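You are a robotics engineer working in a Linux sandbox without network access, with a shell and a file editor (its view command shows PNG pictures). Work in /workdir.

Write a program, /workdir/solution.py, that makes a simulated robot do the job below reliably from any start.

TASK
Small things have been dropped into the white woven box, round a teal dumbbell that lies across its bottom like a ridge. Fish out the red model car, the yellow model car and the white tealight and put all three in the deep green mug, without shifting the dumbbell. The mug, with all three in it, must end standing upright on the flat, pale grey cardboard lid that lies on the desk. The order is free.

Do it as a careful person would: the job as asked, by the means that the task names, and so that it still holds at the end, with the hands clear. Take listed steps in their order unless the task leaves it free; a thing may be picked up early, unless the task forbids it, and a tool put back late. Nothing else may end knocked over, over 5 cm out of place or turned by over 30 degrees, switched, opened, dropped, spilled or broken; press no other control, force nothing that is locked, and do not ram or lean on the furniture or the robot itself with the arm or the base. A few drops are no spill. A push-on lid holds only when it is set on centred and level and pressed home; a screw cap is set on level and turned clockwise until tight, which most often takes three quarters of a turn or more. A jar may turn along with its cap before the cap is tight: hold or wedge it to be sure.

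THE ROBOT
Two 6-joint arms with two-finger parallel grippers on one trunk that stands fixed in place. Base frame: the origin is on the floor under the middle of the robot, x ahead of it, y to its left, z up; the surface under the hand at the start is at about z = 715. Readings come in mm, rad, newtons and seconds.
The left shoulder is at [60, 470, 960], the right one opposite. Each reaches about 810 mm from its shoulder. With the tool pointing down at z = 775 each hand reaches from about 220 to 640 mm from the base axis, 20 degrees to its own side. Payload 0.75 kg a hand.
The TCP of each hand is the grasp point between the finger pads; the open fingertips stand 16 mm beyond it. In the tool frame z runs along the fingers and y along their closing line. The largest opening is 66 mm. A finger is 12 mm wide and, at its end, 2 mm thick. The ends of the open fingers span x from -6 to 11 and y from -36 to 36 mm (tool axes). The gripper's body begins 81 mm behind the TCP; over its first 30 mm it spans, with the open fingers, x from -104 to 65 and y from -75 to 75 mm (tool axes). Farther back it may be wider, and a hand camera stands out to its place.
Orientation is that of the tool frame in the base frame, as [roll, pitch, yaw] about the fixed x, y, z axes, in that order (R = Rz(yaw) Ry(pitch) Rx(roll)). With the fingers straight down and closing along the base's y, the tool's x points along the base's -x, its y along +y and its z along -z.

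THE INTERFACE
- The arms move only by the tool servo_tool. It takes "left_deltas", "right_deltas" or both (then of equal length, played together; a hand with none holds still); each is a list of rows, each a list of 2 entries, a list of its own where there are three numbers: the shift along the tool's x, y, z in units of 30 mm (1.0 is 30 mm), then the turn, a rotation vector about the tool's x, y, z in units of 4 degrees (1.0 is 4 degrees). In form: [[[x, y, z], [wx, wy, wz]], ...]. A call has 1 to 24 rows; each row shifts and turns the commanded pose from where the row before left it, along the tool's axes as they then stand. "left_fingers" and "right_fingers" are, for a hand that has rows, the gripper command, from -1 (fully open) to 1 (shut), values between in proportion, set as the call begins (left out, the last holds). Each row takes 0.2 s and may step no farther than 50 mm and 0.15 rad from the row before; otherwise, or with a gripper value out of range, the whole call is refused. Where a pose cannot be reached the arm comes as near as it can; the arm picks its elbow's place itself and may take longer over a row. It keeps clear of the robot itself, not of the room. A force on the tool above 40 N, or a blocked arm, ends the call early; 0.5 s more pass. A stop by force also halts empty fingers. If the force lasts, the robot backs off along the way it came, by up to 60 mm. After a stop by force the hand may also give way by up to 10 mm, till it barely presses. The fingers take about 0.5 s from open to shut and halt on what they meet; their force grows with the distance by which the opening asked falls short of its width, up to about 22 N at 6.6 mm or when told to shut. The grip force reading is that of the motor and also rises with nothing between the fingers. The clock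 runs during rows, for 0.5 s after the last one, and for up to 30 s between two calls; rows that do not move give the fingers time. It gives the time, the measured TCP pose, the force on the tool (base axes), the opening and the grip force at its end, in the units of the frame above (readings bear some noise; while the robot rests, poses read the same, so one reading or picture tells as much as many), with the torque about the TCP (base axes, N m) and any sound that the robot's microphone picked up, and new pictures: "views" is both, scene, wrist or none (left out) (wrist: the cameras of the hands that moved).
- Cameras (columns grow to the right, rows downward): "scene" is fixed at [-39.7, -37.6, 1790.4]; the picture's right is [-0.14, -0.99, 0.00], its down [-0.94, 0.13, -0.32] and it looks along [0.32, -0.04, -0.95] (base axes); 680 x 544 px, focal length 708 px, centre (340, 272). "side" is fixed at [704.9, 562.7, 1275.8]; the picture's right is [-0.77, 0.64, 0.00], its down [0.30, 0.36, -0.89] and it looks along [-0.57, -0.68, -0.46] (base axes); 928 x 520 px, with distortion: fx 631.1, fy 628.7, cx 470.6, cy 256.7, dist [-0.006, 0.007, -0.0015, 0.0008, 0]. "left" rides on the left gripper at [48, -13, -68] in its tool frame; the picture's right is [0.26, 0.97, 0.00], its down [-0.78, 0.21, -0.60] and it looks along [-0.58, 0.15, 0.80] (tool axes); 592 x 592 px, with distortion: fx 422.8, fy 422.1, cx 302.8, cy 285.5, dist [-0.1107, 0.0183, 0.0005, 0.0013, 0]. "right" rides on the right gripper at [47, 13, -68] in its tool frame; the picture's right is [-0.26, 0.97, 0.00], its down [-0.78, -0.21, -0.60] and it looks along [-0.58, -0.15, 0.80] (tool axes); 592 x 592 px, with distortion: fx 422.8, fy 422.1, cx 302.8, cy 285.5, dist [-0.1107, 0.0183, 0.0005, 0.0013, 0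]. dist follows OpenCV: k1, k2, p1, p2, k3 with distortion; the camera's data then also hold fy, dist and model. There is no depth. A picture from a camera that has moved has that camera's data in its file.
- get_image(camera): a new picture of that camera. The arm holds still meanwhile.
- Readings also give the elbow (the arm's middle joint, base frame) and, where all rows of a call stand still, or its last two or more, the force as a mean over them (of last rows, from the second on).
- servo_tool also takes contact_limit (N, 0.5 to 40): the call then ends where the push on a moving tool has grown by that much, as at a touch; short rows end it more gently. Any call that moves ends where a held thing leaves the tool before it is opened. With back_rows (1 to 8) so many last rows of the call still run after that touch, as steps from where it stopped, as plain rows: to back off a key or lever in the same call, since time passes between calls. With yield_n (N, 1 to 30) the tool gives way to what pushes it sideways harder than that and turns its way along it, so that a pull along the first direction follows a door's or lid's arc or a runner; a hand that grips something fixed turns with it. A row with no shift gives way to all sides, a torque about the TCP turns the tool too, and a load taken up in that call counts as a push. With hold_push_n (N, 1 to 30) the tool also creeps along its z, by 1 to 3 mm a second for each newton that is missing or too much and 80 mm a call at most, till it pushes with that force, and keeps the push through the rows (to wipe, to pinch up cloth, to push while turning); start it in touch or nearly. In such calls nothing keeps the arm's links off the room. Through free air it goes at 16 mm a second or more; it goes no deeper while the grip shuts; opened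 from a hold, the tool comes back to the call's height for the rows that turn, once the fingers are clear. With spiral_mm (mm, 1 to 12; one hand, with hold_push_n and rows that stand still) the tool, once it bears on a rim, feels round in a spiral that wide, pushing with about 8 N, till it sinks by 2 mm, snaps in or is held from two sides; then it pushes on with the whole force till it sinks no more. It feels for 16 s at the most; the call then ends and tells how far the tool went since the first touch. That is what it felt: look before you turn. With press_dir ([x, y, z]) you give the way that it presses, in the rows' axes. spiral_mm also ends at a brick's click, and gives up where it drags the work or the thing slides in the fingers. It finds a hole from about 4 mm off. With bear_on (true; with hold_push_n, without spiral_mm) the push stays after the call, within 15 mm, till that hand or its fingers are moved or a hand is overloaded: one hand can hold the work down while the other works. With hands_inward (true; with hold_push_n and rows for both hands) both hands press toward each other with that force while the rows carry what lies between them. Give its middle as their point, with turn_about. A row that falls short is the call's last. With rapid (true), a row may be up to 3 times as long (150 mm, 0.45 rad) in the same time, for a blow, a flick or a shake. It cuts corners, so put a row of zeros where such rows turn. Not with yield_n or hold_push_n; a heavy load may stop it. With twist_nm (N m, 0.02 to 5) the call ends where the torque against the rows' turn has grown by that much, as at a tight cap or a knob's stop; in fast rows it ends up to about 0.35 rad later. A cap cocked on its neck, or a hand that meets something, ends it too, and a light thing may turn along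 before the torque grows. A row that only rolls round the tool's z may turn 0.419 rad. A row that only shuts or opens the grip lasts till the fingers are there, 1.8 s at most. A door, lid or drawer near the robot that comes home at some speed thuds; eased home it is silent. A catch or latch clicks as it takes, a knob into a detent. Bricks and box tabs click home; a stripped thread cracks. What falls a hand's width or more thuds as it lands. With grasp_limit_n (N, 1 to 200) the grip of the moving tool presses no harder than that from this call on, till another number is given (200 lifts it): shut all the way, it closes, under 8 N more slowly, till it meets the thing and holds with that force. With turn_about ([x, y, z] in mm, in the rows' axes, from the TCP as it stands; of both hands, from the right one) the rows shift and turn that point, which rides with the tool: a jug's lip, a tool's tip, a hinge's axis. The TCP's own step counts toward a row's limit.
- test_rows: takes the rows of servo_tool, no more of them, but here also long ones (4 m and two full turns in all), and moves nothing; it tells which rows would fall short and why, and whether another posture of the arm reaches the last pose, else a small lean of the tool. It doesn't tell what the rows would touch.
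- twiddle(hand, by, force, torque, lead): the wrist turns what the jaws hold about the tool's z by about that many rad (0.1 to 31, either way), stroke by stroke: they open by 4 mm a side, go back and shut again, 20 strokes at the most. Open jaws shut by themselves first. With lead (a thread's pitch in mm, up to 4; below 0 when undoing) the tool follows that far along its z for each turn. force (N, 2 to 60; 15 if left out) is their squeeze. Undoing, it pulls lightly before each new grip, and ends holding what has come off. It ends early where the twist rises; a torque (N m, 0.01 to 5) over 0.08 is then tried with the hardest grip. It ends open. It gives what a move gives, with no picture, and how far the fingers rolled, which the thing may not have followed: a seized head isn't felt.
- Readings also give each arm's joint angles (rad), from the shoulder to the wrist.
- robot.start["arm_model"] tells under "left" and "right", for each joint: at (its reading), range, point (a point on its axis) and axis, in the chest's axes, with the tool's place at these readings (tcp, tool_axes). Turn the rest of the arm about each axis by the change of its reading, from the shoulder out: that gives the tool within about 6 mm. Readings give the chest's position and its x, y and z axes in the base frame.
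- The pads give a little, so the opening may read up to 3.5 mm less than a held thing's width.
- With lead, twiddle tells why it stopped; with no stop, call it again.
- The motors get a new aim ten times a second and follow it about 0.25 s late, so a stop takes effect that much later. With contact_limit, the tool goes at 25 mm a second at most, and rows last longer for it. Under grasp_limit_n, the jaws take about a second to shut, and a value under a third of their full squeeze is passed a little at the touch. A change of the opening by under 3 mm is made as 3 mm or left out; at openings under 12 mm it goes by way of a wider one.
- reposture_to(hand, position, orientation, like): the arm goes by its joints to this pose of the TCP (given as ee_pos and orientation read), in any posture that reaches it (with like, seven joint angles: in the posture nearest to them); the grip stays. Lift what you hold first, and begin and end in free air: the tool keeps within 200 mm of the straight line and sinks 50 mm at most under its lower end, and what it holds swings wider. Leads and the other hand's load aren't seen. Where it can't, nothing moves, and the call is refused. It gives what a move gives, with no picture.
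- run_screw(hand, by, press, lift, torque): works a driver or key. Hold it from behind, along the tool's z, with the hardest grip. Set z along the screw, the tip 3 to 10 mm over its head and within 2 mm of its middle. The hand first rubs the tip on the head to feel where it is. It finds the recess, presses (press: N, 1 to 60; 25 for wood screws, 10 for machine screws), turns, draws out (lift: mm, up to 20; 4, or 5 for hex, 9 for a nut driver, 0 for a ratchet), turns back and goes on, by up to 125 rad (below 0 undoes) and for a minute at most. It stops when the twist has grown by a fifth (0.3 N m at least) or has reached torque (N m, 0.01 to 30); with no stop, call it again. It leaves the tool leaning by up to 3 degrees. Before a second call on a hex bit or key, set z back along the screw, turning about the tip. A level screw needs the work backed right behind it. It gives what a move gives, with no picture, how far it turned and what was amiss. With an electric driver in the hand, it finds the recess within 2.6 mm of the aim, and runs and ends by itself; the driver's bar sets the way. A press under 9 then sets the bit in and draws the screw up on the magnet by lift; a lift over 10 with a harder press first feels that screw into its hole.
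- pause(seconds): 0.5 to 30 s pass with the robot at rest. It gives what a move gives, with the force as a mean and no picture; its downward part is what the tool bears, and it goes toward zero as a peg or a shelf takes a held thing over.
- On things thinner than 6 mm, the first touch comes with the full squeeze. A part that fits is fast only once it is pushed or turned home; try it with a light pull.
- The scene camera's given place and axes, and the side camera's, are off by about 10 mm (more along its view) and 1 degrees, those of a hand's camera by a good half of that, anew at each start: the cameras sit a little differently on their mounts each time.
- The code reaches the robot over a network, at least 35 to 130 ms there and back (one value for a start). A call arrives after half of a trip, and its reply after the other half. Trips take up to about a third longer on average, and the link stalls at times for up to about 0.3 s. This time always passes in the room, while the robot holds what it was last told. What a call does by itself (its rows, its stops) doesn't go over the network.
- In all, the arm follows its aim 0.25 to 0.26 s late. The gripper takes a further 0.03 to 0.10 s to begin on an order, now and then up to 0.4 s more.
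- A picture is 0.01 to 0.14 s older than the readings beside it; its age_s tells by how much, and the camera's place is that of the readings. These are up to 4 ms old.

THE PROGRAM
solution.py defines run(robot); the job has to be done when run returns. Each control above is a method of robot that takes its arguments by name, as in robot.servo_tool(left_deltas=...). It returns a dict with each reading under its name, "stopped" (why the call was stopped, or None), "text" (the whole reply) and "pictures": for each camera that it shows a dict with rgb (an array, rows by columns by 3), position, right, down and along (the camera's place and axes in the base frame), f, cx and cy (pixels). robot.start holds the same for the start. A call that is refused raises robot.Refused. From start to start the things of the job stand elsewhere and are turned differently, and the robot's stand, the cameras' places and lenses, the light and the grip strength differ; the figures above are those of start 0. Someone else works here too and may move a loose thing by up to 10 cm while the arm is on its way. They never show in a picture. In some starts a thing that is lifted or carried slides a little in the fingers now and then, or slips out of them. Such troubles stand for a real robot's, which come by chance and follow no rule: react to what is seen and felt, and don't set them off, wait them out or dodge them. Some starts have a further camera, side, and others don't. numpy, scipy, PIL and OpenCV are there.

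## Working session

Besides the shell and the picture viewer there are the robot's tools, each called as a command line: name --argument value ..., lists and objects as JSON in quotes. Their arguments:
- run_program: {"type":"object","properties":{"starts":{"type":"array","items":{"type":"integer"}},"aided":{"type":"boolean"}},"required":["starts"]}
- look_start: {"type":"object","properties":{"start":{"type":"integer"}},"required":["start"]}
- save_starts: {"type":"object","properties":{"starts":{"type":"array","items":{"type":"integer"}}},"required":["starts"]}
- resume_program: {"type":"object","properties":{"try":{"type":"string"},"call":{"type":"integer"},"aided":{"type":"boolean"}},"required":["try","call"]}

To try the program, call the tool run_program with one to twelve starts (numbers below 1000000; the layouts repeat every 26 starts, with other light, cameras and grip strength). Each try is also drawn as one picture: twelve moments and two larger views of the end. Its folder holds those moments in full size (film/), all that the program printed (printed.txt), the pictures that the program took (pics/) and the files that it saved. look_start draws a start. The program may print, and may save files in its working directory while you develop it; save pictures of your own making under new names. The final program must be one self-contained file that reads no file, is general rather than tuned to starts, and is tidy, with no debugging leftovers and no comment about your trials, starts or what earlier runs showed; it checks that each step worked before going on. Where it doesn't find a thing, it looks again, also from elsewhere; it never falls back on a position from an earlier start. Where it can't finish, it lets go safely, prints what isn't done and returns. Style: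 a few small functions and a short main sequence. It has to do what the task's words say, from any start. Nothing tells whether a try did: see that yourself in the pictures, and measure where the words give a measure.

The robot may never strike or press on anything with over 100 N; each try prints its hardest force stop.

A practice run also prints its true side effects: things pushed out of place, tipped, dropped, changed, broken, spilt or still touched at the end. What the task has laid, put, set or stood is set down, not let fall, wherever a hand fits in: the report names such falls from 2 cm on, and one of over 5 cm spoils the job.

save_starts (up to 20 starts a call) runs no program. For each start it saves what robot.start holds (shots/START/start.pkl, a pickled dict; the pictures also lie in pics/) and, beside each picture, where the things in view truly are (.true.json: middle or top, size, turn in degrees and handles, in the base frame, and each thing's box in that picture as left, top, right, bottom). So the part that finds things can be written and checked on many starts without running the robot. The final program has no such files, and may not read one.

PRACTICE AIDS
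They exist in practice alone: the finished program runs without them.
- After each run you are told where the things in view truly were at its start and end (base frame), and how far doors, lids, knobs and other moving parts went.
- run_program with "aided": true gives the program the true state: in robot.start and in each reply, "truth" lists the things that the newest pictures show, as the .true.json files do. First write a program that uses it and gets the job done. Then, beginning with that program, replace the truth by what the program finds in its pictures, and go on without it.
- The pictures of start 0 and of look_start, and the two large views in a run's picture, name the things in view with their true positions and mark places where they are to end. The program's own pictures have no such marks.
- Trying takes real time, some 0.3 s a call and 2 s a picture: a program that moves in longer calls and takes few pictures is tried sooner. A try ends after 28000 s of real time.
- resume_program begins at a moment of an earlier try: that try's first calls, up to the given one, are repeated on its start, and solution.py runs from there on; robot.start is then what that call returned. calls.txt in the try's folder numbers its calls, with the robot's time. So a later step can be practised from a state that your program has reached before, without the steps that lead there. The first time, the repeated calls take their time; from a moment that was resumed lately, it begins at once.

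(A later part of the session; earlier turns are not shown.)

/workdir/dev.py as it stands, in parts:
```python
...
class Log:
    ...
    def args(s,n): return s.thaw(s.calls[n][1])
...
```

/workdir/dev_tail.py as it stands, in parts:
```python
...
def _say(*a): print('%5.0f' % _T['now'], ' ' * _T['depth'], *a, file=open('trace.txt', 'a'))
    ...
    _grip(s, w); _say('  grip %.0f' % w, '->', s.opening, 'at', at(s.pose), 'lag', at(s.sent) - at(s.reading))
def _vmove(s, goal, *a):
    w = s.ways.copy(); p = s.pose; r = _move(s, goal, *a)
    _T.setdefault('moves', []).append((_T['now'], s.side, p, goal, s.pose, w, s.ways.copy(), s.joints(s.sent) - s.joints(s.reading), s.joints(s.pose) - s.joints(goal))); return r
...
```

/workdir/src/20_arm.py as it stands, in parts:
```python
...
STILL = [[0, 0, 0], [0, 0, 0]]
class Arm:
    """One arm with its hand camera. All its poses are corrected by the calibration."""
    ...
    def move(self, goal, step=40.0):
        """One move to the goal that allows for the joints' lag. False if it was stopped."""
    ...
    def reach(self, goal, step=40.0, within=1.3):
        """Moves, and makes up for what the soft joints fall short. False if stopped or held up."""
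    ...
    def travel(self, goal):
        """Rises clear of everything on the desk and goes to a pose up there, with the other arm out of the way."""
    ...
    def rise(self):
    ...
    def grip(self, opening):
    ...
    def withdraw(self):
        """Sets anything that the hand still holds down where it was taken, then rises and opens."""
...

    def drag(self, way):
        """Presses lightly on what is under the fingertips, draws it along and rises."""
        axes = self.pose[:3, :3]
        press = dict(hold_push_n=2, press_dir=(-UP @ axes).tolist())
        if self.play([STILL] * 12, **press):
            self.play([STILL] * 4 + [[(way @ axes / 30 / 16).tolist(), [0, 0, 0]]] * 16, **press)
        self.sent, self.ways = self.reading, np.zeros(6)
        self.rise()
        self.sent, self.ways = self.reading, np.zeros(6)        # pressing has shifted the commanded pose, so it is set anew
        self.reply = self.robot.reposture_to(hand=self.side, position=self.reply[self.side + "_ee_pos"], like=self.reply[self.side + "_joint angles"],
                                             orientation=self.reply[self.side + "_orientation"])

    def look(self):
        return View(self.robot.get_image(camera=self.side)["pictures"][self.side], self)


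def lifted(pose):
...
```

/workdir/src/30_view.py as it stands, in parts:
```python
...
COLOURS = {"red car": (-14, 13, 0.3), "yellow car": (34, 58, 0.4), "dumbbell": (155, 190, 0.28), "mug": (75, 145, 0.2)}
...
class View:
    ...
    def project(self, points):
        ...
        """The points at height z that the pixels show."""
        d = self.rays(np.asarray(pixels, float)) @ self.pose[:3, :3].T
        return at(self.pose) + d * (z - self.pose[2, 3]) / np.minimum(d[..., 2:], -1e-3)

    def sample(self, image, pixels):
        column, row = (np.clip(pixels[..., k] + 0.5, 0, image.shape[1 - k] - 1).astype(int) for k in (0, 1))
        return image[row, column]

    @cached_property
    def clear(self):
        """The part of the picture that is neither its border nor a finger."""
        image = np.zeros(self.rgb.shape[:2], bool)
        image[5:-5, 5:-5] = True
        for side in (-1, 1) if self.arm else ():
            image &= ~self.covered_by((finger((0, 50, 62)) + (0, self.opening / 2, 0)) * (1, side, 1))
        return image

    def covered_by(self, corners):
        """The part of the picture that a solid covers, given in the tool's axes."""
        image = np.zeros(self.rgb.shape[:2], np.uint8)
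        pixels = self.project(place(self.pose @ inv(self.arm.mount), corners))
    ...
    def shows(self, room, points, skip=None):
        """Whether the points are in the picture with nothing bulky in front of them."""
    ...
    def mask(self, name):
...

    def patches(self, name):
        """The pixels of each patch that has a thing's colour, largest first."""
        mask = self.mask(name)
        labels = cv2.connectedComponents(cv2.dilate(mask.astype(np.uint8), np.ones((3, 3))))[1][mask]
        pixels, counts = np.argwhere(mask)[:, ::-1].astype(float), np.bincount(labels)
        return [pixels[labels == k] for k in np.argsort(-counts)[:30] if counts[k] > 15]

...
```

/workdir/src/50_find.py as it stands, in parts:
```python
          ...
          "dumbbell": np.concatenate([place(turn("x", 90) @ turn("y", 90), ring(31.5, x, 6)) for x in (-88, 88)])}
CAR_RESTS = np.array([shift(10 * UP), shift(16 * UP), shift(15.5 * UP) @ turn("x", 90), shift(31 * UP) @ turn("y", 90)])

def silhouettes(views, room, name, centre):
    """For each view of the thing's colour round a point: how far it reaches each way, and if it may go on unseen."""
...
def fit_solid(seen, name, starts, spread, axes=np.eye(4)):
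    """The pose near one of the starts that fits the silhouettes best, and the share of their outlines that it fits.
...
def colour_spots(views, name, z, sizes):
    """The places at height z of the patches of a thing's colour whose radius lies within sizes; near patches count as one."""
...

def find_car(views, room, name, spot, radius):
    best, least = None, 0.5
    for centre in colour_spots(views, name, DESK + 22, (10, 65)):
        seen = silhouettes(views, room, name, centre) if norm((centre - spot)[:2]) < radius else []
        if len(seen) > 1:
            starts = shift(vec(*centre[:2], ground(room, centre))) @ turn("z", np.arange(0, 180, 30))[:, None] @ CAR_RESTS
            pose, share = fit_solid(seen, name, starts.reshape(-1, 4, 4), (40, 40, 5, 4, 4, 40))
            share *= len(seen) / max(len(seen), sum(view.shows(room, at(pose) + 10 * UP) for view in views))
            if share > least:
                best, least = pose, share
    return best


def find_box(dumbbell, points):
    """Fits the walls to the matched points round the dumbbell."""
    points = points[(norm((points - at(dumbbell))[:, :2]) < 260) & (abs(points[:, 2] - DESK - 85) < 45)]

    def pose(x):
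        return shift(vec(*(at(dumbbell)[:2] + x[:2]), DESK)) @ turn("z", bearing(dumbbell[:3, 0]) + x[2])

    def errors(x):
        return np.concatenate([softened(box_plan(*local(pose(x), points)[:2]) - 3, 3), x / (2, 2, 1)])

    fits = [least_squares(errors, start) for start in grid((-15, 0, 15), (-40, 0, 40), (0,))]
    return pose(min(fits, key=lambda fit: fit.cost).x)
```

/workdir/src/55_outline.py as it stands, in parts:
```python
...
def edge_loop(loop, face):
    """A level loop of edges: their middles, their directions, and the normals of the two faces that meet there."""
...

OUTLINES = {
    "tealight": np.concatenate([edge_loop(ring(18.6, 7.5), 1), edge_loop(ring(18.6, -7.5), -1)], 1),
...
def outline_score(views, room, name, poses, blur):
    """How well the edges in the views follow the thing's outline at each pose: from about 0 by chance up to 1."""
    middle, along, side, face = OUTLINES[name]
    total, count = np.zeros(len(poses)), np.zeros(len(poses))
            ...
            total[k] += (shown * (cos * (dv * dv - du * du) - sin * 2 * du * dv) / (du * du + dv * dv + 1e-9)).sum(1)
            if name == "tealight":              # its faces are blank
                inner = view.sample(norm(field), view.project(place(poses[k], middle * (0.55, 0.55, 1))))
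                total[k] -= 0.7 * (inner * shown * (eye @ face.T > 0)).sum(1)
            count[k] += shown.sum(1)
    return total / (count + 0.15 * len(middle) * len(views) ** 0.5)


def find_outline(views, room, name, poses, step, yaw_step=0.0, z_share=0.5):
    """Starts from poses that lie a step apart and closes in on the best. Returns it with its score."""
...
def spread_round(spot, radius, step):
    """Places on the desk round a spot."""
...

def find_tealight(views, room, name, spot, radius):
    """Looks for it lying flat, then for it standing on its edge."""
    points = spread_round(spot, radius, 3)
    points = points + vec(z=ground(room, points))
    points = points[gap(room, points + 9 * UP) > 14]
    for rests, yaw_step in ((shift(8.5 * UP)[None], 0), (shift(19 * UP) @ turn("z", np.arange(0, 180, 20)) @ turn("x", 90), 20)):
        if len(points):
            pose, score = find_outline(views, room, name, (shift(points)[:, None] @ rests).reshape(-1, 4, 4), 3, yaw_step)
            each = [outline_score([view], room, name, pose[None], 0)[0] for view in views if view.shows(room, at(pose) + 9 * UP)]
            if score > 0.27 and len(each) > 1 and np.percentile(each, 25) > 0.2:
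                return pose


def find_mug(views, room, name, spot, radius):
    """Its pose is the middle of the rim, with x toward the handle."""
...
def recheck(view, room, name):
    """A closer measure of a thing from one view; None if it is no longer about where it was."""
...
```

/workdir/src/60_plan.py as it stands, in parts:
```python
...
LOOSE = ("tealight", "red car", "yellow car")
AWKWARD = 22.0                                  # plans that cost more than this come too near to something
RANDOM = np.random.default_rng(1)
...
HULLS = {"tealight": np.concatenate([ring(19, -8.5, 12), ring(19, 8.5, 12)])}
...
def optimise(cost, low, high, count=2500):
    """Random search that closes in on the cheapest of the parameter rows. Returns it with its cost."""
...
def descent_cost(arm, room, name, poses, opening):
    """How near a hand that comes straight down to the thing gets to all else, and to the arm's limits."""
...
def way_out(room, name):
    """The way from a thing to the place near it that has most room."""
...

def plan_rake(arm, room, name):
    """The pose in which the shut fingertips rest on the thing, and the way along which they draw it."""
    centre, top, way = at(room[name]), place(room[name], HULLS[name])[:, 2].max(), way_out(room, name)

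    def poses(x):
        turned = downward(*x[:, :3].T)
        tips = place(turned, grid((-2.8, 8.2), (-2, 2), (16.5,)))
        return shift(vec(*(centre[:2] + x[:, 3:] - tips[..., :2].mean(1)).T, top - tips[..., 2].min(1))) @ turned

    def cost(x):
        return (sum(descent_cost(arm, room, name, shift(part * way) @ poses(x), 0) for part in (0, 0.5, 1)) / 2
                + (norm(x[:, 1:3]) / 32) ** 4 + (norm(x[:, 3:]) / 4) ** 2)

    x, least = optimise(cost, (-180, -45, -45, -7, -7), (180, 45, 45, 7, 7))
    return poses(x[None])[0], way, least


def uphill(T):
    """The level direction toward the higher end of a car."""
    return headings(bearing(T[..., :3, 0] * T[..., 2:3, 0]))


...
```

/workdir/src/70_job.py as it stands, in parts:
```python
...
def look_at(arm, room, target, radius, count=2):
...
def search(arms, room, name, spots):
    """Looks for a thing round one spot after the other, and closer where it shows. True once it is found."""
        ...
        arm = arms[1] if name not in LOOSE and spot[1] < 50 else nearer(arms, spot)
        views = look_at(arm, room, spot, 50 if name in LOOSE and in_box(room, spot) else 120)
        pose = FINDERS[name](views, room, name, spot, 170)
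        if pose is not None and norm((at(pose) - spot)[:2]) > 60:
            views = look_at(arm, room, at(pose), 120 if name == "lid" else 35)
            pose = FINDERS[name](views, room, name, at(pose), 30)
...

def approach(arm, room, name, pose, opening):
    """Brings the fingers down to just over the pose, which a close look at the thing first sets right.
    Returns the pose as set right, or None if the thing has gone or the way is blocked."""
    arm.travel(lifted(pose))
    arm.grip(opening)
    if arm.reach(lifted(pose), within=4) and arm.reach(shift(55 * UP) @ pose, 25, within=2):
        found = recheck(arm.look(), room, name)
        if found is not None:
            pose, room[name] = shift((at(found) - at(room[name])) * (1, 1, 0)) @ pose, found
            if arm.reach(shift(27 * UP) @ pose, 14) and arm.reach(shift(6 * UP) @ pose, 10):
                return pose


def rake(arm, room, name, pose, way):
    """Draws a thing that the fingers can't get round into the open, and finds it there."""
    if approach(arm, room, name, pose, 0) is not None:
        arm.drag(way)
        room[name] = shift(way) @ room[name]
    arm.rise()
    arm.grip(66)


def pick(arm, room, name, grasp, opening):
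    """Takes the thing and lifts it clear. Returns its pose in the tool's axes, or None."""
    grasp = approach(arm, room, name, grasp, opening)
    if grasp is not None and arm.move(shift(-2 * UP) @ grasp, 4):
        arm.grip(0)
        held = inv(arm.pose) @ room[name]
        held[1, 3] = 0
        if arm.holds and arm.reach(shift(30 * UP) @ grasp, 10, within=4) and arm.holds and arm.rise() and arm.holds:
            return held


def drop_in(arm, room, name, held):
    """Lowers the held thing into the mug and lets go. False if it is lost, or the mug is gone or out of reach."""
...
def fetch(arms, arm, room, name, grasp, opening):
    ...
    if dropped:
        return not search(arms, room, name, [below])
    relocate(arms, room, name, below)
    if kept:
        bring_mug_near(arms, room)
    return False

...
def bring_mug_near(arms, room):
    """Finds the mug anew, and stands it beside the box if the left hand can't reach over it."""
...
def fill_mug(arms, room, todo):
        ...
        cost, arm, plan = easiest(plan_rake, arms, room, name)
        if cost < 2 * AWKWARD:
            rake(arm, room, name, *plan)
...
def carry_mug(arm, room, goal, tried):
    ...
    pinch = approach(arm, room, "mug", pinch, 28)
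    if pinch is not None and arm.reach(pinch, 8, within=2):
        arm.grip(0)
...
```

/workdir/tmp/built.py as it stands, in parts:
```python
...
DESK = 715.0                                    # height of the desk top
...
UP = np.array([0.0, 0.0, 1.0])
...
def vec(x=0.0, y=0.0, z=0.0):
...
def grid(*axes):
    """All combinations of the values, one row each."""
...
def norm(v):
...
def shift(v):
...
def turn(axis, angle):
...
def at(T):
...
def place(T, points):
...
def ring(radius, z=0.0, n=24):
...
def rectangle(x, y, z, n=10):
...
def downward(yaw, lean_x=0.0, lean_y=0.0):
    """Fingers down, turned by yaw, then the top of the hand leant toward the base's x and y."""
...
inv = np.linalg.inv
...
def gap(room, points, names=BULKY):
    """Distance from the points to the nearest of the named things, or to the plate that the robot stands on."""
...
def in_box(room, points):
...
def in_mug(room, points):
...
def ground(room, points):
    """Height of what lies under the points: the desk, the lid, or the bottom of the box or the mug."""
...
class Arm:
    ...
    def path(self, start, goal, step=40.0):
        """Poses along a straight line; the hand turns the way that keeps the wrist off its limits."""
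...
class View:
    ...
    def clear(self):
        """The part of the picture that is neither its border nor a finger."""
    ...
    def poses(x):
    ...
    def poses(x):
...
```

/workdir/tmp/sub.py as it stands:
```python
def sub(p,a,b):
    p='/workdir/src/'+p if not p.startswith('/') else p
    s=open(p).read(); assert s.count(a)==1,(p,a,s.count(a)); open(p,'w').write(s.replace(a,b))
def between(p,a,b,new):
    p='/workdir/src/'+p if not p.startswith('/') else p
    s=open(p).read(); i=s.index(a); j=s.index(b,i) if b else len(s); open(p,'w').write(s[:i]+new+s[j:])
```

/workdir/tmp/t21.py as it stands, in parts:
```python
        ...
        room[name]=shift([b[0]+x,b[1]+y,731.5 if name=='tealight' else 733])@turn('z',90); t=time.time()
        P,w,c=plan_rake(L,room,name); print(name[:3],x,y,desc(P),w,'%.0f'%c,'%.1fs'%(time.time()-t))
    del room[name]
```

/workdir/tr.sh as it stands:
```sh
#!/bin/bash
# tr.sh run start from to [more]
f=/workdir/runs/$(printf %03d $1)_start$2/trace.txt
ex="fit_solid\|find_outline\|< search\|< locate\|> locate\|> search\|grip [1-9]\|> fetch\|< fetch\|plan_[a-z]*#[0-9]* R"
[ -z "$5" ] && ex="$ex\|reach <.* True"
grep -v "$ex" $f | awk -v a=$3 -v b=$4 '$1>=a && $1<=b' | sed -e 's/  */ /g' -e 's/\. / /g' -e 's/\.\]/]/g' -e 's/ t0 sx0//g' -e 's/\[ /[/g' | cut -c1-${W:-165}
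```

```bash
cd /workdir && cp src/55_outline.py tmp/55_old.py && python - <<'E'
import sys; sys.path.insert(0,'tmp')
from sub import *
sub('55_outline.py','''            if name == "tealight":              # its faces are blank
                inner = view.sample(norm(field), view.project(place(poses[k], middle * (0.55, 0.55, 1))))
                total[k] -= 0.7 * (inner * shown * (eye @ face.T > 0)).sum(1)
''','''            if name == "tealight":              # its faces are blank and it has no colour
                inner, outer = (view.project(place(poses[k], middle * (part, part, 1))) for part in (0.55, 0.85))
                blemish = 0.7 * view.sample(norm(field), inner) * (eye @ face.T > 0.5 * norm(eye)[:, None]) + view.sample(view.coloured, outer)
                total[k] -= (blemish * shown).sum(1)
''')
sub('30_view.py','''    def patches(self, name):''','''    @cached_property
    def coloured(self):
        return np.any([self.mask(name) for name in COLOURS if name != "mug"], 0)

    def patches(self, name):''')
E
cat > tmp/t22.py <<'E'
import sys; sys.path.insert(0,'.')
from dev import *
def trial(views,room,name,spot,radius):
    points = spread_round(spot, radius, 3); points = points + vec(z=ground(room, points)); points = points[gap(room, points + 9 * UP) > 14]; o=[]
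    for rests, yaw_step in ((shift(8.5 * UP)[None], 0), (shift(19 * UP) @ turn("z", np.arange(0, 180, 20)) @ turn("x", 90), 20)):
        if len(points):
            pose, score = find_outline(views, room, name, (shift(points)[:, None] @ rests).reshape(-1, 4, 4), 3, yaw_step)
            each = [outline_score([view], room, name, pose[None], 0)[0] for view in views if view.shows(room, at(pose) + 9 * UP)]
            o.append((pose,score,each))
    return o
for run,s in eval(sys.argv[1]):
    L=Log(run,s)
    for n,(fn,a) in enumerate(L.calls):
        if fn!='find_tealight' or len(a[0])>2: continue
        A=L.args(n); t=[t for v in A[0] for t in v.truth.get('tealight',[])]
        line=f'{s} #{n} r{A[4]} '+(f"tilt {t[-1]['tilt']:.0f} vis {[bool(v.shows(A[1],np.array(t[-1]['centre'])+9*UP)) for v in A[0]].count(True)}" if t else 'unseen')
        for pose,score,each in trial(*A): line+=' | %s d%3.0f s%.2f %s'%(['F','E'][int(pose[2,2]<.5)],norm(at(pose)-t[-1]['centre']) if t else 999,score,' '.join('%.2f'%e for e in each))
        print(line,flush=True)
        for v in A[0]: [v.__dict__.pop(k,None) for k in ('hsv','edges','coloured')]
E
(python tmp/t22.py "[(14,57),(14,53),(14,72),(11,28),(11,27)]" > tmp/a.txt & python tmp/t22.py "[(14,59),(14,69),(14,67),(11,31),(11,29),(11,35)]" > tmp/b.txt; wait); cat tmp/a.txt tmp/b.txt
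```

```text
57 #9 r170 tilt 0 vis 2 | F d  2 s0.59 0.62 0.51 | E d112 s0.52 0.57
57 #26 r170 tilt 90 vis 2 | F d135 s0.20 0.23 0.16 | E d  1 s0.43 0.38 0.42
57 #27 r170 tilt 90 vis 2 | F d133 s0.20 0.16 0.22 | E d 78 s0.45 0.40 0.46
57 #28 r170 tilt 90 vis 0 | F d280 s0.19 0.20 | E d153 s0.45 0.49
57 #29 r170 tilt 90 vis 1 | F d136 s0.17 0.22 0.11 | E d 64 s0.36 0.39
57 #30 r170 tilt 90 vis 0 | F d209 s0.18 0.13 0.21 | E d249 s0.46 0.33 0.55
57 #31 r170 tilt 90 vis 2 | F d114 s0.22 0.23 | E d152 s0.38 0.40
57 #32 r170 tilt 90 vis 0 | F d245 s0.37 0.41 | E d265 s0.52 0.56
57 #33 r170 tilt 90 vis 1 | F d149 s0.24 0.25 | E d181 s0.59 0.63
57 #34 r30 tilt 90 vis 0 | F d198 s0.14 0.30 -0.02 | E d185 s0.24 0.30 0.18
57 #46 r24 tilt 90 vis 0 | F d181 s-0.18 -0.01 -0.32 | E d151 s0.24 0.44 0.03
57 #47 r170 tilt 90 vis 1 | F d295 s0.32 0.26 0.35 | E d303 s0.56 0.60
53 #9 r170 tilt 0 vis 2 | F d  3 s0.55 0.35 0.67 | E d167 s0.48 0.53
53 #14 r170 tilt 0 vis 2 | F d  1 s0.58 0.59 0.51 | E d171 s0.44 0.47
53 #37 r170 tilt 0 vis 2 | F d  2 s0.31 0.07 0.51 | E d174 s0.46 0.51
53 #38 r170 tilt 0 vis 2 | F d  1 s0.35 0.47 0.20 | E d137 s0.57 0.62
53 #49 r24 tilt 0 vis 2 | F d  1 s0.60 0.63 0.52 | E d 28 s0.58 0.63
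72 #9 r170 tilt 0 vis 2 | F d  5 s0.65 0.68 0.56 | E d166 s0.49 0.53
72 #17 r100 tilt 0 vis 2 | F d  6 s0.45 0.41 0.45 | E d 56 s0.55 0.58 0.46
72 #33 r100 tilt 0 vis 1 | F d  6 s0.43 0.46 | E d 41 s0.56 0.61
72 #48 r24 tilt 0 vis 2 | F d  6 s0.71 0.63 0.72 | E d 33 s0.47 0.43 0.47
28 #9 r170 tilt 0 vis 2 | F d  2 s0.62 0.67 0.41 | E d 50 s0.46 0.49
28 #18 r24 tilt 0 vis 2 | F d  2 s0.56 0.58 0.49 | E d 36 s0.50 0.58 0.36
27 #14 r24 tilt 0 vis 2 | F d  4 s0.63 0.70 0.51 | E d 21 s0.52 0.55
59 #9 r170 tilt 0 vis 2 | F d  3 s0.55 0.50 0.54 | E d 64 s0.37 0.40
59 #15 r100 tilt 0 vis 0 | F d 89 s0.16 0.19 0.10 | E d 69 s0.43 0.40 0.42
59 #20 r100 tilt 0 vis 2 | F d  5 s0.52 0.47 0.52 | E d 70 s0.39 0.42
59 #35 r24 tilt 0 vis 2 | F d  5 s0.35 0.11 0.56 | E d 21 s0.48 0.52
69 #9 r170 tilt 0 vis 2 | F d  7 s0.52 0.41 0.57 | E d164 s0.36 0.39
69 #14 r170 tilt 0 vis 2 | F d188 s0.66 0.71 | E d103 s0.58 0.62
69 #15 r170 tilt 0 vis 2 | F d  4 s0.56 0.36 0.69 | E d141 s0.44 0.48
69 #51 r24 tilt 0 vis 2 | F d  5 s0.62 0.53 0.64 | E d 34 s0.40 0.43
67 #9 r170 tilt 0 vis 2 | F d  2 s0.67 0.65 0.62 | E d 58 s0.39 0.43 0.30
67 #18 r100 tilt 0 vis 2 | F d  3 s0.72 0.65 0.71 | E d 61 s0.46 0.53 0.34
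31 #8 r170 tilt 180 vis 2 | F d  1 s0.64 0.58 0.63 | E d 88 s0.39 0.42 0.33
31 #12 r170 tilt 180 vis 2 | F d  2 s0.67 0.57 0.67 | E d148 s0.51 0.54
31 #16 r170 tilt 180 vis 2 | F d  2 s0.66 0.66 0.60 | E d156 s0.50 0.53
31 #20 r170 tilt 180 vis 2 | F d  0 s0.67 0.66 0.61 | E d158 s0.50 0.54
31 #29 r24 tilt 180 vis 2 | F d  1 s0.70 0.68 0.65 | E d 29 s0.49 0.52 0.38
29 #14 r24 tilt 0 vis 2 | F d  4 s0.34 0.44 0.21 | E d 26 s0.55 0.59
35 #14 r24 tilt 0 vis 2 | F d  5 s0.37 0.52 0.22 | E d 25 s0.52 0.56
```

```bash
cd /workdir && python - <<'E'
import sys; sys.path.insert(0,'tmp')
from sub import *
between('55_outline.py','OUTLINES = {','def find_outline(','''def flank(radius, z):
    """Likewise the upright edges between the facets of a round wall, which count double."""
    facets = ring(1, 0, 16)
    middle = (facets + np.roll(facets, 1, 0)) * radius / 1.96 + z * UP
    return np.stack([middle, np.broadcast_to(2 * UP, middle.shape), facets, np.roll(facets, 1, 0)])


OUTLINES = {
    "tealight": np.concatenate([edge_loop(ring(18.6, 7.5), 1), edge_loop(ring(18.6, -7.5), -1)] + [flank(19, z) for z in (-4.5, 0, 4.5)], 1),
    "mug": np.concatenate([edge_loop(ring(39, -1.5), 1), edge_loop(ring(36.5, 0), 1), edge_loop(ring(34, -1.5), 1)], 1),
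    "lid": np.concatenate([edge_loop(rectangle(86, 101, 0), 1), edge_loop(rectangle(86, 101, -13), -1)], 1),
}


def outline_score(views, room, name, poses, blur):
    """How well the edges in the views follow the thing's outline at each pose: from about 0 by chance up to 1."""
    middle, along, side, face = OUTLINES[name]
    rounded = (side * face).sum(1) > 0.5
    total, count = np.zeros(len(poses)), np.zeros(len(poses))
    for view in views:
        size = view.rgb.shape[1::-1]
        k = np.flatnonzero((abs(view.project(at(poses)) / size - 0.5) < 0.6).all(1))
        if name == "tealight":
            k = k[view.shows(room, at(poses[k]) + 9 * UP)]
        if len(k):
            scale = view.scale(at(poses[k]))
            field = cv2.GaussianBlur(view.edges, (0, 0), max(0.5, blur * np.median(scale)))
            pixels = view.project(place(poses[k], middle))
            du, dv = np.moveaxis(view.project(place(poses[k], middle + along)) - pixels, -1, 0)
            eye = np.einsum("nji,nj->ni", poses[k, :3, :3], at(view.pose) - at(poses[k]))
            first, second = (eye @ normal.T > (middle * normal).sum(1) for normal in (side, face))
            weight = np.where(rounded, first ^ second, first | second) * view.sample(view.clear, pixels) * np.hypot(du, dv) / scale[:, None]
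            cos, sin = np.moveaxis(view.sample(field, pixels), -1, 0)
            fit = (cos * (dv * dv - du * du) - sin * 2 * du * dv) / (du * du + dv * dv + 1e-9)
            if name == "tealight":              # its faces are blank and it has no colour
                inner, outer = (view.project(place(poses[k], middle * (part, part, 1))) for part in (0.55, 0.85))
                fit -= 0.7 * view.sample(norm(field), inner) * (eye @ (face.T * ~rounded) > 0.5 * norm(eye)[:, None]) + view.sample(view.coloured, outer)
            total[k], count[k] = total[k] + (weight * fit).sum(1), count[k] + weight.sum(1)
    return total / (count + 8 * len(views))


''')
E
cat > tmp/t22b.py <<'E'
import sys; sys.path.insert(0,'.')
from dev import *
exec(open('tmp/t22.py').read().split('for run,s in')[0])
for run,s,n,ids in eval(sys.argv[1]):
    L=Log(run,s); A=L.args(n); A[0]=[L.V[i] for i in ids]; t=[t for v in A[0] for t in v.truth.get('tealight',[])]; t0=time.time()
    line=f'{s} #{n} {ids} '+(f"tilt {t[-1]['tilt']:.0f} vis {[bool(v.shows(A[1],np.array(t[-1]['centre'])+9*UP)) for v in A[0]].count(True)}" if t else 'unseen')
    for pose,score,each in trial(*A): line+=' | %s d%3.0f s%.2f %s'%(['F','E'][int(pose[2,2]<.5)],norm(at(pose)-t[-1]['centre']) if t else 999,score,' '.join('%.2f'%e for e in each))
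    print(line,'%.0fs'%(time.time()-t0),flush=True)
E
(python tmp/t22b.py "[(14,57,26,(35,36)),(14,57,27,(37,38)),(14,57,31,(45,46)),(14,57,26,(35,36,37,38)),(14,57,26,(35,36,45,46)),(14,57,26,(37,38,49,50)),(14,57,26,(37,38,41,42)),(14,57,28,(39,40,43,44)),(14,57,28,(47,48,51,52)),(14,57,47,(57,58,59,60))]" > tmp/a.txt & python tmp/t22b.py "[(14,69,14,(27,28)),(14,69,14,(27,28,29,30)),(14,53,2,range(12,23)),(14,59,2,range(12,23)),(11,31,8,(24,25,27,28)),(11,31,16,(30,31,33,34))]" > tmp/b.txt; wait); cat tmp/a.txt tmp/b.txt
```

```text
57 #26 (35, 36) tilt 90 vis 2 | F d135 s0.23 0.26 0.21 | E d  1 s0.52 0.49 0.55 6s
57 #27 (37, 38) tilt 90 vis 2 | F d136 s0.20 0.15 0.25 | E d  2 s0.45 0.47 0.44 7s
57 #31 (45, 46) tilt 90 vis 2 | F d114 s0.21 0.24 | E d  2 s0.51 0.48 0.53 5s
57 #26 (35, 36, 37, 38) tilt 90 vis 4 | F d133 s0.20 0.23 0.22 0.16 0.19 | E d  2 s0.46 0.51 0.52 0.42 0.40 11s
57 #26 (35, 36, 45, 46) tilt 90 vis 4 | F d135 s0.20 0.27 0.21 0.06 0.22 | E d  1 s0.48 0.48 0.52 0.49 0.44 12s
57 #26 (37, 38, 49, 50) tilt 90 vis 3 | F d 77 s0.17 0.24 | E d  2 s0.47 0.45 0.42 0.62 11s
57 #26 (37, 38, 41, 42) tilt 90 vis 3 | F d137 s0.17 0.14 0.23 0.19 0.14 | E d  2 s0.39 0.46 0.42 0.33 9s
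57 #28 (39, 40, 43, 44) tilt 90 vis 0 | F d280 s0.13 0.21 | E d154 s0.26 0.43 0.18 11s
57 #28 (47, 48, 51, 52) tilt 90 vis 0 | F d146 s0.17 0.09 0.23 0.14 0.20 | E d234 s0.28 0.28 0.23 0.37 9s
57 #47 (57, 58, 59, 60) tilt 90 vis 1 | F d295 s0.27 0.34 0.26 0.25 | E d162 s0.29 0.28 0.44 16s
69 #14 (27, 28) tilt 0 vis 2 | F d188 s0.58 0.68 | E d190 s0.46 0.54 7s
69 #14 (27, 28, 29, 30) tilt 0 vis 4 | F d  5 s0.54 0.57 0.58 0.36 0.64 | E d190 s0.35 0.54 10s
53 #2 range(12, 23) tilt 0 vis 10 | F d  2 s0.45 0.54 0.45 0.60 0.37 0.42 0.45 0.51 0.52 0.53 0.25 | E d190 s0.23 0.31 0.32 0.41 0.21 32s
59 #2 range(12, 23) tilt 0 vis 11 | F d  3 s0.49 0.48 0.42 0.63 0.67 0.43 0.43 0.51 0.48 0.54 0.56 0.34 | E d165 s0.21 0.36 0.15 0.20 0.07 0.25 0.37 0.37 0.02 33s
31 #8 (24, 25, 27, 28) tilt 180 vis 4 | F d  2 s0.55 0.47 0.55 0.55 0.60 | E d 12 s0.26 0.20 0.15 0.29 0.41 11s
31 #16 (30, 31, 33, 34) tilt 180 vis 4 | F d  1 s0.62 0.65 0.60 0.64 0.60 | E d169 s0.35 0.43 0.45 13s
```

```bash
cd /workdir && python - <<'E'
import sys; sys.path.insert(0,'tmp')
from sub import *
between('55_outline.py','def find_tealight(','def find_mug(','''def find_tealight(views, room, name, spot, radius):
    """Looks for it lying flat, then for it standing on its edge, wherever enough of the views show the ground."""
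    points = spread_round(spot, radius, 3)
    points = points + vec(z=ground(room, points))
    points = points[gap(room, points + 9 * UP) > 12]
    points = points[sum(view.shows(room, points + 17 * UP) for view in views) >= min(3, len(views))]
    on_edge = shift(19 * UP) @ turn("z", np.arange(0, 180, 20)) @ turn("x", 90)
    for rests, yaw_step, least in ((shift(8.5 * UP)[None], 0, 0.3), (on_edge, 20, 0.35)) * (len(points) > 0):
        pose, score = find_outline(views, room, name, (shift(points)[:, None] @ rests).reshape(-1, 4, 4), 3, yaw_step)
        if score > least:
            return pose


''')
between('50_find.py','def find_car(','def find_box(','''def find_car(views, room, name, spot, radius):
    """Looks for it resting on any of its sides; a fit that has it leaning on something must be clearly better."""
    best, least = None, 0.5
    for centre in colour_spots(views, name, DESK + 22, (10, 65)):
        seen = silhouettes(views, room, name, centre) if norm((centre - spot)[:2]) < radius else []
        for rests, tilt, doubt in ((CAR_RESTS, 4, 0), (CAR_LEANS, 25, 0.2)) * (len(seen) > 1 and least < 0.8):
            starts = shift(vec(*centre[:2], ground(room, centre))) @ turn("z", np.arange(0, 360, 30))[:, None] @ rests
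            pose, share = fit_solid(seen, name, starts.reshape(-1, 4, 4), (40, 40, tilt + 1, tilt, tilt, 40))
            share *= len(seen) / max(len(seen), sum(view.shows(room, at(pose) + 10 * UP) for view in views))
            if share - doubt > least:
                best, least = pose, share - doubt
    return best


''')
sub('50_find.py','CAR_RESTS = np.array([shift(10 * UP), shift(16 * UP), shift(15.5 * UP) @ turn("x", 90), shift(31 * UP) @ turn("y", 90)])',
'''CAR_RESTS = shift(vec(z=(10, 16, 15.5))) @ turn("x", (0, 0, 90))
CAR_LEANS = shift(vec(z=(22, 31, 22, 31, 18))) @ turn("y", (35, 80, 35, 80, 0)) @ turn("x", (0, 0, 90, 90, 45))''')
between('60_plan.py','def plan_rake(','def uphill(','''def plan_rake(arm, room, name):
    """The pose in which the shut fingertips rest on the thing, and the way along which they draw it.
    They press a little behind its middle, or else it would tip over."""
    way = way_out(room, name)
    spot = vec(*(at(room[name]) - 3 * way / max(norm(way), 1))[:2], place(room[name], HULLS[name])[:, 2].max())

    def poses(x):
        turned = downward(*x[:, :3].T)
        tips = place(turned, grid((-2.8, 8.2), (-2, 2), (16.5,)))
        bearing_share = np.exp(-2 * tips[..., 2:])
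        return shift(spot + vec(*x[:, 3:].T) - (tips * bearing_share).sum(1) / bearing_share.sum(1)) @ turned

    def cost(x):
        first, middle, last = (descent_cost(arm, room, name, shift(part * way) @ poses(x), 0) for part in (0, 0.5, 1))
        return first + (middle + last) / 2 + (norm(x[:, 1:3]) / 32) ** 4 + (norm(x[:, 3:]) / 2.5) ** 2

    x, least = optimise(cost, (-180, -45, -45, -6, -6), (180, 45, 45, 6, 6))
    return poses(x[None])[0], way, least


''')
between('20_arm.py','    def drag(','    def look(','''    def drag(self, touch, way):
        """Presses lightly down and, if the fingertips meet something at the pose of the touch, draws that along. Then rises."""
        axes = self.pose[:3, :3]
        press = dict(hold_push_n=3, press_dir=(-UP @ axes).tolist())
        if self.play([STILL] * 12, **press) and -12 < self.pose[2, 3] - touch[2, 3] < 6:
            self.play([STILL] * 6 + [[(way @ axes / 30 / 18).tolist(), [0, 0, 0]]] * 18, **press)
        self.sent, self.ways = self.reading, np.zeros(6)
        self.rise()
        self.sent, self.ways = self.reading, np.zeros(6)        # pressing has shifted the commanded pose, so it is set anew
        position, orientation, like = (self.reply[self.side + key] for key in ("_ee_pos", "_orientation", "_joint angles"))
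        self.reply = self.robot.reposture_to(hand=self.side, position=position, orientation=orientation, like=like)

''')
between('70_job.py','def approach(','def drop_in(','''def approach(arm, room, name, pose, opening):
    """Brings the fingers straight down to the pose, which a close look at the thing first sets right.
    Returns the pose as set right, or None if the thing has gone or the way is blocked."""
    arm.travel(lifted(pose))
    arm.grip(opening)
    if arm.reach(lifted(pose), within=4) and arm.reach(shift(55 * UP) @ pose, 25, within=2):
        found = recheck(arm.look(), room, name)
        if found is not None:
            pose, room[name] = shift((at(found) - at(room[name])) * (1, 1, 0)) @ pose, found
            if arm.reach(shift(27 * UP) @ pose, 14) and arm.reach(shift(6 * UP) @ pose, 10) and arm.move(shift(-2 * UP) @ pose, 4):
                return pose


def rake(arm, room, name, pose, way):
    """Draws a thing that the fingers can't get round into the open."""
    pose = approach(arm, room, name, pose, 0)
    if pose is not None:
        arm.drag(pose, way)
        room[name] = shift(way) @ room[name]
    arm.withdraw()


def pick(arm, room, name, grasp, opening):
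    """Takes the thing and lifts it clear. Returns its pose in the tool's axes, or None."""
    grasp = approach(arm, room, name, grasp, opening)
    if grasp is not None:
        arm.grip(0)
        held = inv(arm.pose) @ room[name]
        held[1, 3] = 0
        if arm.holds and arm.reach(shift(30 * UP) @ grasp, 10, within=4) and arm.holds and arm.rise() and arm.holds:
            return held


''')
sub('70_job.py','    if pinch is not None and arm.reach(pinch, 8, within=2):','    if pinch is not None:')
sub('70_job.py','        return not search(arms, room, name, [below])\n','        return not search(arms, room, name, [below]) or in_mug(room, at(room[name]))\n')
sub('70_job.py','''        bring_mug_near(arms, room)
    return False''','''        bring_mug_near(arms, room)
    return in_mug(room, at(room[name]))''')
sub('70_job.py','''        views = look_at(arm, room, spot, 50 if name in LOOSE and in_box(room, spot) else 120)
''','''        count = 4 if name in LOOSE else 2
        views = look_at(arm, room, spot, 50 if in_box(room, spot) else 120, count)
''')
sub('70_job.py','120 if name == "lid" else 35)','120 if name == "lid" else 35, count)')
sub('70_job.py','cost < 2 * AWKWARD','cost < 1.5 * AWKWARD')
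sub('60_plan.py','AWKWARD = 22.0 ','AWKWARD = 20.0 ')
sub('/workdir/dev_tail.py',"def _vmove(","""_drag = Arm.drag
def _vdrag(s, touch, way):
    play = s.play
    def p(rows, **k):
        r = play(rows, **k)
        if k: _say('  pressed', at(s.pose) - at(touch), s.reply[s.side + '_wrist_force'])
        return r
    s.play = p; _drag(s, touch, way); del s.play
Arm.drag = _vdrag
def _vmove(""")
E
cat >> tmp/t21.py <<'E'
E
sed -i "s/P,w,c=plan_rake(L,room,name); print(name\[:3\],x,y,desc(P),w,'%.0f'%c,'%.1fs'%(time.time()-t))/P,w,c=plan_rake(L,room,name); f,bd=hand_points(L,P[None],0); print(name[:3],x,y,desc(P),'%.0f'%c,*['%.0f'%q.min() for q in (wall_gap(room,f,1),wall_gap(room,bd,1),gap(room,bd,['dumbbell']),L.spare(P))])/" tmp/t21.py; (python tmp/t21.py 17 > tmp/a.txt & python tmp/t21.py 20 > tmp/b.txt; wait); paste tmp/a.txt tmp/b.txt
```

```text
[330. 100. 715.]	[430. 150. 715.]
tea 90 -120 yaw  -78 lean  -30   24 z 758 53 9 1 14 4	tea 90 -120 yaw  -80 lean  -26   19 z 758 72 5 -2 17 13
tea -90 -120 yaw  -99 lean   33   25 z 758 33 10 2 4 17	tea -90 -120 yaw  -99 lean   33   26 z 758 30 10 3 3 12
tea 90 -60 yaw  -63 lean  -28    9 z 758 21 12 6 13 17	tea 90 -60 yaw   88 lean  -26    9 z 756 19 19 7 26 16
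tea -90 120 yaw  101 lean   31  -26 z 758 52 8 0 12 15	tea -90 120 yaw   96 lean   34  -30 z 757 57 5 3 12 19
tea 90 120 yaw   78 lean  -30  -26 z 758 48 7 0 5 7	tea 90 120 yaw   81 lean  -32  -25 z 758 30 11 3 3 14
red 94 -108 yaw  -90 lean  -28   20 z 765 15 13 4 11 9	red 94 -108 yaw  -87 lean  -28   18 z 766 19 13 5 9 11
red -94 -108 yaw -101 lean   34   22 z 766 14 11 5 6 18	red -94 -108 yaw  -91 lean   29   20 z 765 15 11 4 10 15
red -94 108 yaw -179 lean   29  -29 z 766 16 9 5 5 26	red -94 108 yaw -178 lean   28  -29 z 766 16 7 5 5 22
red 94 108 yaw  -14 lean  -25  -23 z 765 15 6 5 9 28	red 94 108 yaw   79 lean  -34  -22 z 766 14 11 5 6 15
red 94 64 yaw  -59 lean  -30   -2 z 765 6 5 15 32 16	red 94 64 yaw  -60 lean  -30   -2 z 765 5 6 16 32 13
red -70 -80 yaw  177 lean   19   18 z 766 3 25 13 25 22	red -70 -80 yaw  179 lean   19   18 z 766 3 24 13 25 16
```

```bash
cd /workdir && ./tr.sh 14 59 500 870 | grep -v "plan_rake\|grip 0\|plan_rel\|in_hand\|< rake\|> drop\|plan_grasp" | cut -c1-135; for s in 53 57 59 69 72; do grep -A3 "in_hand" runs/014_start$s/trace.txt | grep "find_outline" | awk '{printf "%s ", $NF}'; echo; done
```

```text
 501 ** MOVED model car [314 201 738] [310 200 738] yaw -90.0 tilt 0
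 506 ** MOVED model car [310 200 738] [372 181 738] yaw -90.0 tilt 0
 517 find_car#73 (v60 v61) yellow car [377.1 174.1 733.1] 170 -> None 1s TRUE [372 182 738] y-90 t0 ; [382 -156 750] y-141 t180
 523 find_car#74 (v62 v63) yellow car [377.7 17.4 735 ] 170 -> <[372 154.2 756.1] y-172 t90 sx90> 0s TRUE [372 182 738] y-90 t0 ; [382 
 529 find_car#75 (v64 v65) yellow car [372 154.2 756.1] 30 -> None 0s TRUE [372 182 738] y-90 t0 ; [382 -156 750] y-141 t180
 534 find_car#76 (v66 v67) yellow car [380.5 177.4 735 ] 170 -> <[375.3 203.1 756.1] y118 t86 sx86> 0s TRUE [372 182 738] y-90 t0 ; [38
 534 > pick L yellow car <[374.2 194.6 761.4] y-91 l2,-42> 57.62
 544 recheck#79 v68 yellow car -> None 0s TRUE [372 182 738] y-90 t0 ; [382 -156 750] y-141 t180
 544 < pick -> None 0s TRUE [372 182 738] y-90 t0 ; [382 -156 750] y-141 t180
 552 find_car#80 (v69 v70) yellow car [374 195.5 735 ] 170 -> <[374.5 196.6 755.3] y12 t94 sx84> 0s TRUE [372 182 738] y-90 t0 ; [382 -
 552 > pick L yellow car <[373.3 192.6 760.5] y159 l29,-30> 54.51
 563 recheck#83 v71 yellow car -> None 0s TRUE [372 182 738] y-90 t0 ; [382 -156 750] y-141 t180
 563 < pick -> None 0s TRUE [372 182 738] y-90 t0 ; [382 -156 750] y-141 t180
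 572 find_car#84 (v72 v73) yellow car [373.6 192.2 735 ] 170 -> None 0s TRUE [372 182 738] y-90 t0 ; [382 -156 750] y-141 t180
 577 find_car#85 (v74 v75) yellow car [377.7 17.4 735 ] 170 -> None 0s TRUE [372 182 738] y-90 t0 ; [382 -156 750] y-141 t180
 583 find_car#86 (v76 v77) yellow car [380.5 177.4 735 ] 170 -> None 1s TRUE [372 182 738] y-90 t0 ; [382 -156 750] y-141 t180
 590 find_car#87 (v78 v79) yellow car [317.5 8.5 735 ] 170 -> None 0s TRUE [372 182 738] y-90 t0 ; [382 -156 750] y-141 t180
 596 find_car#88 (v80 v81) yellow car [320.7 188.4 735 ] 170 -> <[373.2 179.5 731.7] y90> 0s TRUE [372 182 738] y-90 t0 ; [382 -156 750
 596 > rake L yellow car <[374.3 173.1 763.7] y-55 l-2,-15> [5 -5 0]
 608 recheck#93 v82 yellow car -> <[373 178.8 732.1] y90> 0s TRUE [372 182 738] y-90 t0 ; [382 -156 750] y-141 t180
 618 ** MOVED model car [372 181 738] [376 179 738] yaw -90.0 tilt 0
 628 find_car#94 (v83 v84) yellow car [378 173.8 732.1] 170 -> <[376.3 178.7 732.1] y90 t1 sx1> 0s TRUE [376 181 738] y-90 t0 ; [382 -1
 628 > pick L yellow car <[376.2 173.1 740.7] y-91 l-1,-18> 48.15
 637 recheck#97 v85 yellow car -> <[376.1 178.5 732.2] y90 t1 sx1> 0s TRUE [376 181 738] y-90 t0 ; [382 -156 750] y-141 t180
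 645 ** MOVED model car [376 179 738] [378 180 767] yaw -90.0 tilt 0
 646 < pick -> <[4.4 0 8.2] y179 l-17,-1> 0s TRUE [374 185 904] y-90 t0 ; [382 -156 750] y-141 t180
 663 < drop_in -> False 3s TRUE [371 -127 870] y-80 t72 ; [382 -156 750] y-141 t180
 675 ** MOVED model car [375 185 765] [376 184 742] yaw -91.0 tilt 13
 676 ** MOVED model car [376 184 742] [377 184 738] yaw -91.0 tilt 0
 686 find_car#109 (v93 v94) yellow car [376.2 173.1 735 ] 170 -> <[377.6 181 731.9] y89> 0s TRUE [377 184 738] y-91 t0 ; [382 -156 750]
 686 > bring_mug_near (L R) 
 698 find_mug#110 (v95 v96) mug [378.3 -158.5 808.4] 170 -> <[377.4 -159.6 808.3] y36> 1s TRUE [381.2 -158 810 ] y39 t0
 698 > carry_mug R [339.1 -137.6 810 ] ()
 708 recheck#112 v97 mug -> <[378.4 -162.2 808.8] y36> 0s TRUE [381.2 -158 810 ] y39 t0
 716 ** MOVED mug [396 -146 762] [393 -149 780] yaw 39.0 tilt 2
 716 ** MOVED model car [382 -156 750] [378 -160 768] yaw -141.0 tilt 178
 716 ** MOVED tealight [375 -157 730] [371 -161 748] yaw 176.0 tilt 2
 716 ** MOVED mug [393 -149 780] [396 -147 790] yaw 39.0 tilt 2
 716 ** MOVED model car [378 -160 768] [382 -158 777] yaw -141.0 tilt 178
 716 ** MOVED tealight [371 -161 748] [375 -159 758] yaw 176.0 tilt 2
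 718 ** MOVED mug [396 -147 790] [357 -123 792] yaw 39.0 tilt 2
 718 ** MOVED model car [382 -158 777] [343 -134 779] yaw -141.0 tilt 178
 718 ** MOVED tealight [375 -159 758] [336 -135 760] yaw 176.0 tilt 2
 719 ** MOVED mug [357 -123 792] [358 -122 773] yaw 39.0 tilt 2
 719 ** MOVED model car [343 -134 779] [344 -132 760] yaw -141.0 tilt 178
 719 ** MOVED tealight [336 -135 760] [337 -133 740] yaw 176.0 tilt 2
 720 ** MOVED mug [358 -122 773] [358 -123 767] yaw 39.0 tilt 2
 720 ** MOVED model car [344 -132 760] [343 -133 755] yaw -142.0 tilt 178
 720 ** MOVED tealight [337 -133 740] [337 -134 735] yaw 176.0 tilt 2
 721 ** MOVED mug [358 -123 767] [358 -124 763] yaw 39.0 tilt 1
 721 ** MOVED model car [343 -133 755] [343 -135 750] yaw -141.0 tilt 179
 721 ** MOVED tealight [337 -134 735] [336 -135 731] yaw 176.0 tilt 1
 726 < carry_mug -> None 1s TRUE [343.2 -137 810 ] y39 t0
 734 find_mug#113 (v98 v99) mug [340.4 -138.4 808.8] 170 -> <[341.8 -140 811.3] y40> 0s TRUE [343.2 -137 810 ] y39 t0
 734 < bring_mug_near -> None 2s TRUE [343.2 -137 810 ] y39 t0
 734 > pick L yellow car <[378.6 175.5 740.5] y-91 l-0,-17> 55.52
 751 recheck#116 v100 yellow car -> <[377.5 180.8 732 ] y89> 0s TRUE [377 184 738] y-91 t0 ; [343 -135 750] y-141 t180
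 760 ** MOVED model car [377 184 738] [378 186 760] yaw -90.0 tilt 1
 762 < pick -> <[3 0 13.2] y180 l-17,0> 0s TRUE [376 188 902] y-91 t1 ; [343 -135 750] y-141 t180
 768 recheck#120 v102 mug -> <[334.2 -135.3 811.4] y40> 0s TRUE [343.2 -137 810 ] y39 t0
 776 < drop_in -> True 1s TRUE [343 -135 783] y-50 t18 ; [343 -135 750] y-141 t179
 788 find_in_mug#122 (v104 v105) yellow car -> <[340.1 -137.8 778.6] y128 t13 sx13> 0s TRUE [343 -135 783] y-50 t18 ; [343 -135 750] y-
 788 > stand_on_lid (L R) 
 801 find_lid#123 (v106 v107) lid [310 -450 730] 170 -> <[352.4 -377.2 728 ] y34> 2s TRUE [358 -377 721] y-145 t0
 807 find_lid#124 (v108 v109) lid [352.4 -377.2 728 ] 30 -> <[351.5 -377.1 728.6] y34> 0s TRUE [358 -377 721] y-145 t0
 815 find_mug#125 (v110 v111) mug [341.8 -140 811.3] 170 -> <[341.8 -140.4 811.3] y40> 0s TRUE [343.2 -137 810 ] y39 t0
 815 find_in_mug#126 (v110 v111) red car -> <[341.9 -138.7 773.4] y-140 t47 sx46> 0s TRUE [343 -135 783] y-50 t18 ; [343 -135 750] y-14
 815 find_in_mug#127 (v110 v111) yellow car -> <[340.8 -138.7 779.7] y129 t17 sx15> 0s TRUE [343 -135 783] y-50 t18 ; [343 -135 750] y-
 815 > carry_mug R [351.5 -377.1 823 ] ()
 826 recheck#129 v112 mug -> <[339 -141.5 812.2] y40> 0s TRUE [343.2 -137 810 ] y39 t0
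 848 < carry_mug -> None 1s TRUE [356.2 -376.6 823 ] y34 t0
 853 find_lid#130 (v113 v114) lid [351.5 -377.1 728.6] 170 -> <[354.3 -380 728.3] y34> 2s TRUE [358 -377 721] y-145 t0
 860 find_mug#131 (v115 v116) mug [350.5 -375.7 812.2] 170 -> <[352.9 -380.7 821.5] y36> 1s TRUE [356.2 -376.6 823 ] y34 t0
 860 < stand_on_lid -> None 9s 
 867 peak MB 302
0.65) 0.58) 0.55) 0.54) 0.58) 0.62) 
0.57) 0.50) 0.56) 0.53) 
0.67) 0.61) 0.61) 0.59) 0.67) 
0.68) 0.51) 0.66) 0.58) 
0.70) 0.62) 0.66) 0.61) 0.68) 0.61) 
```

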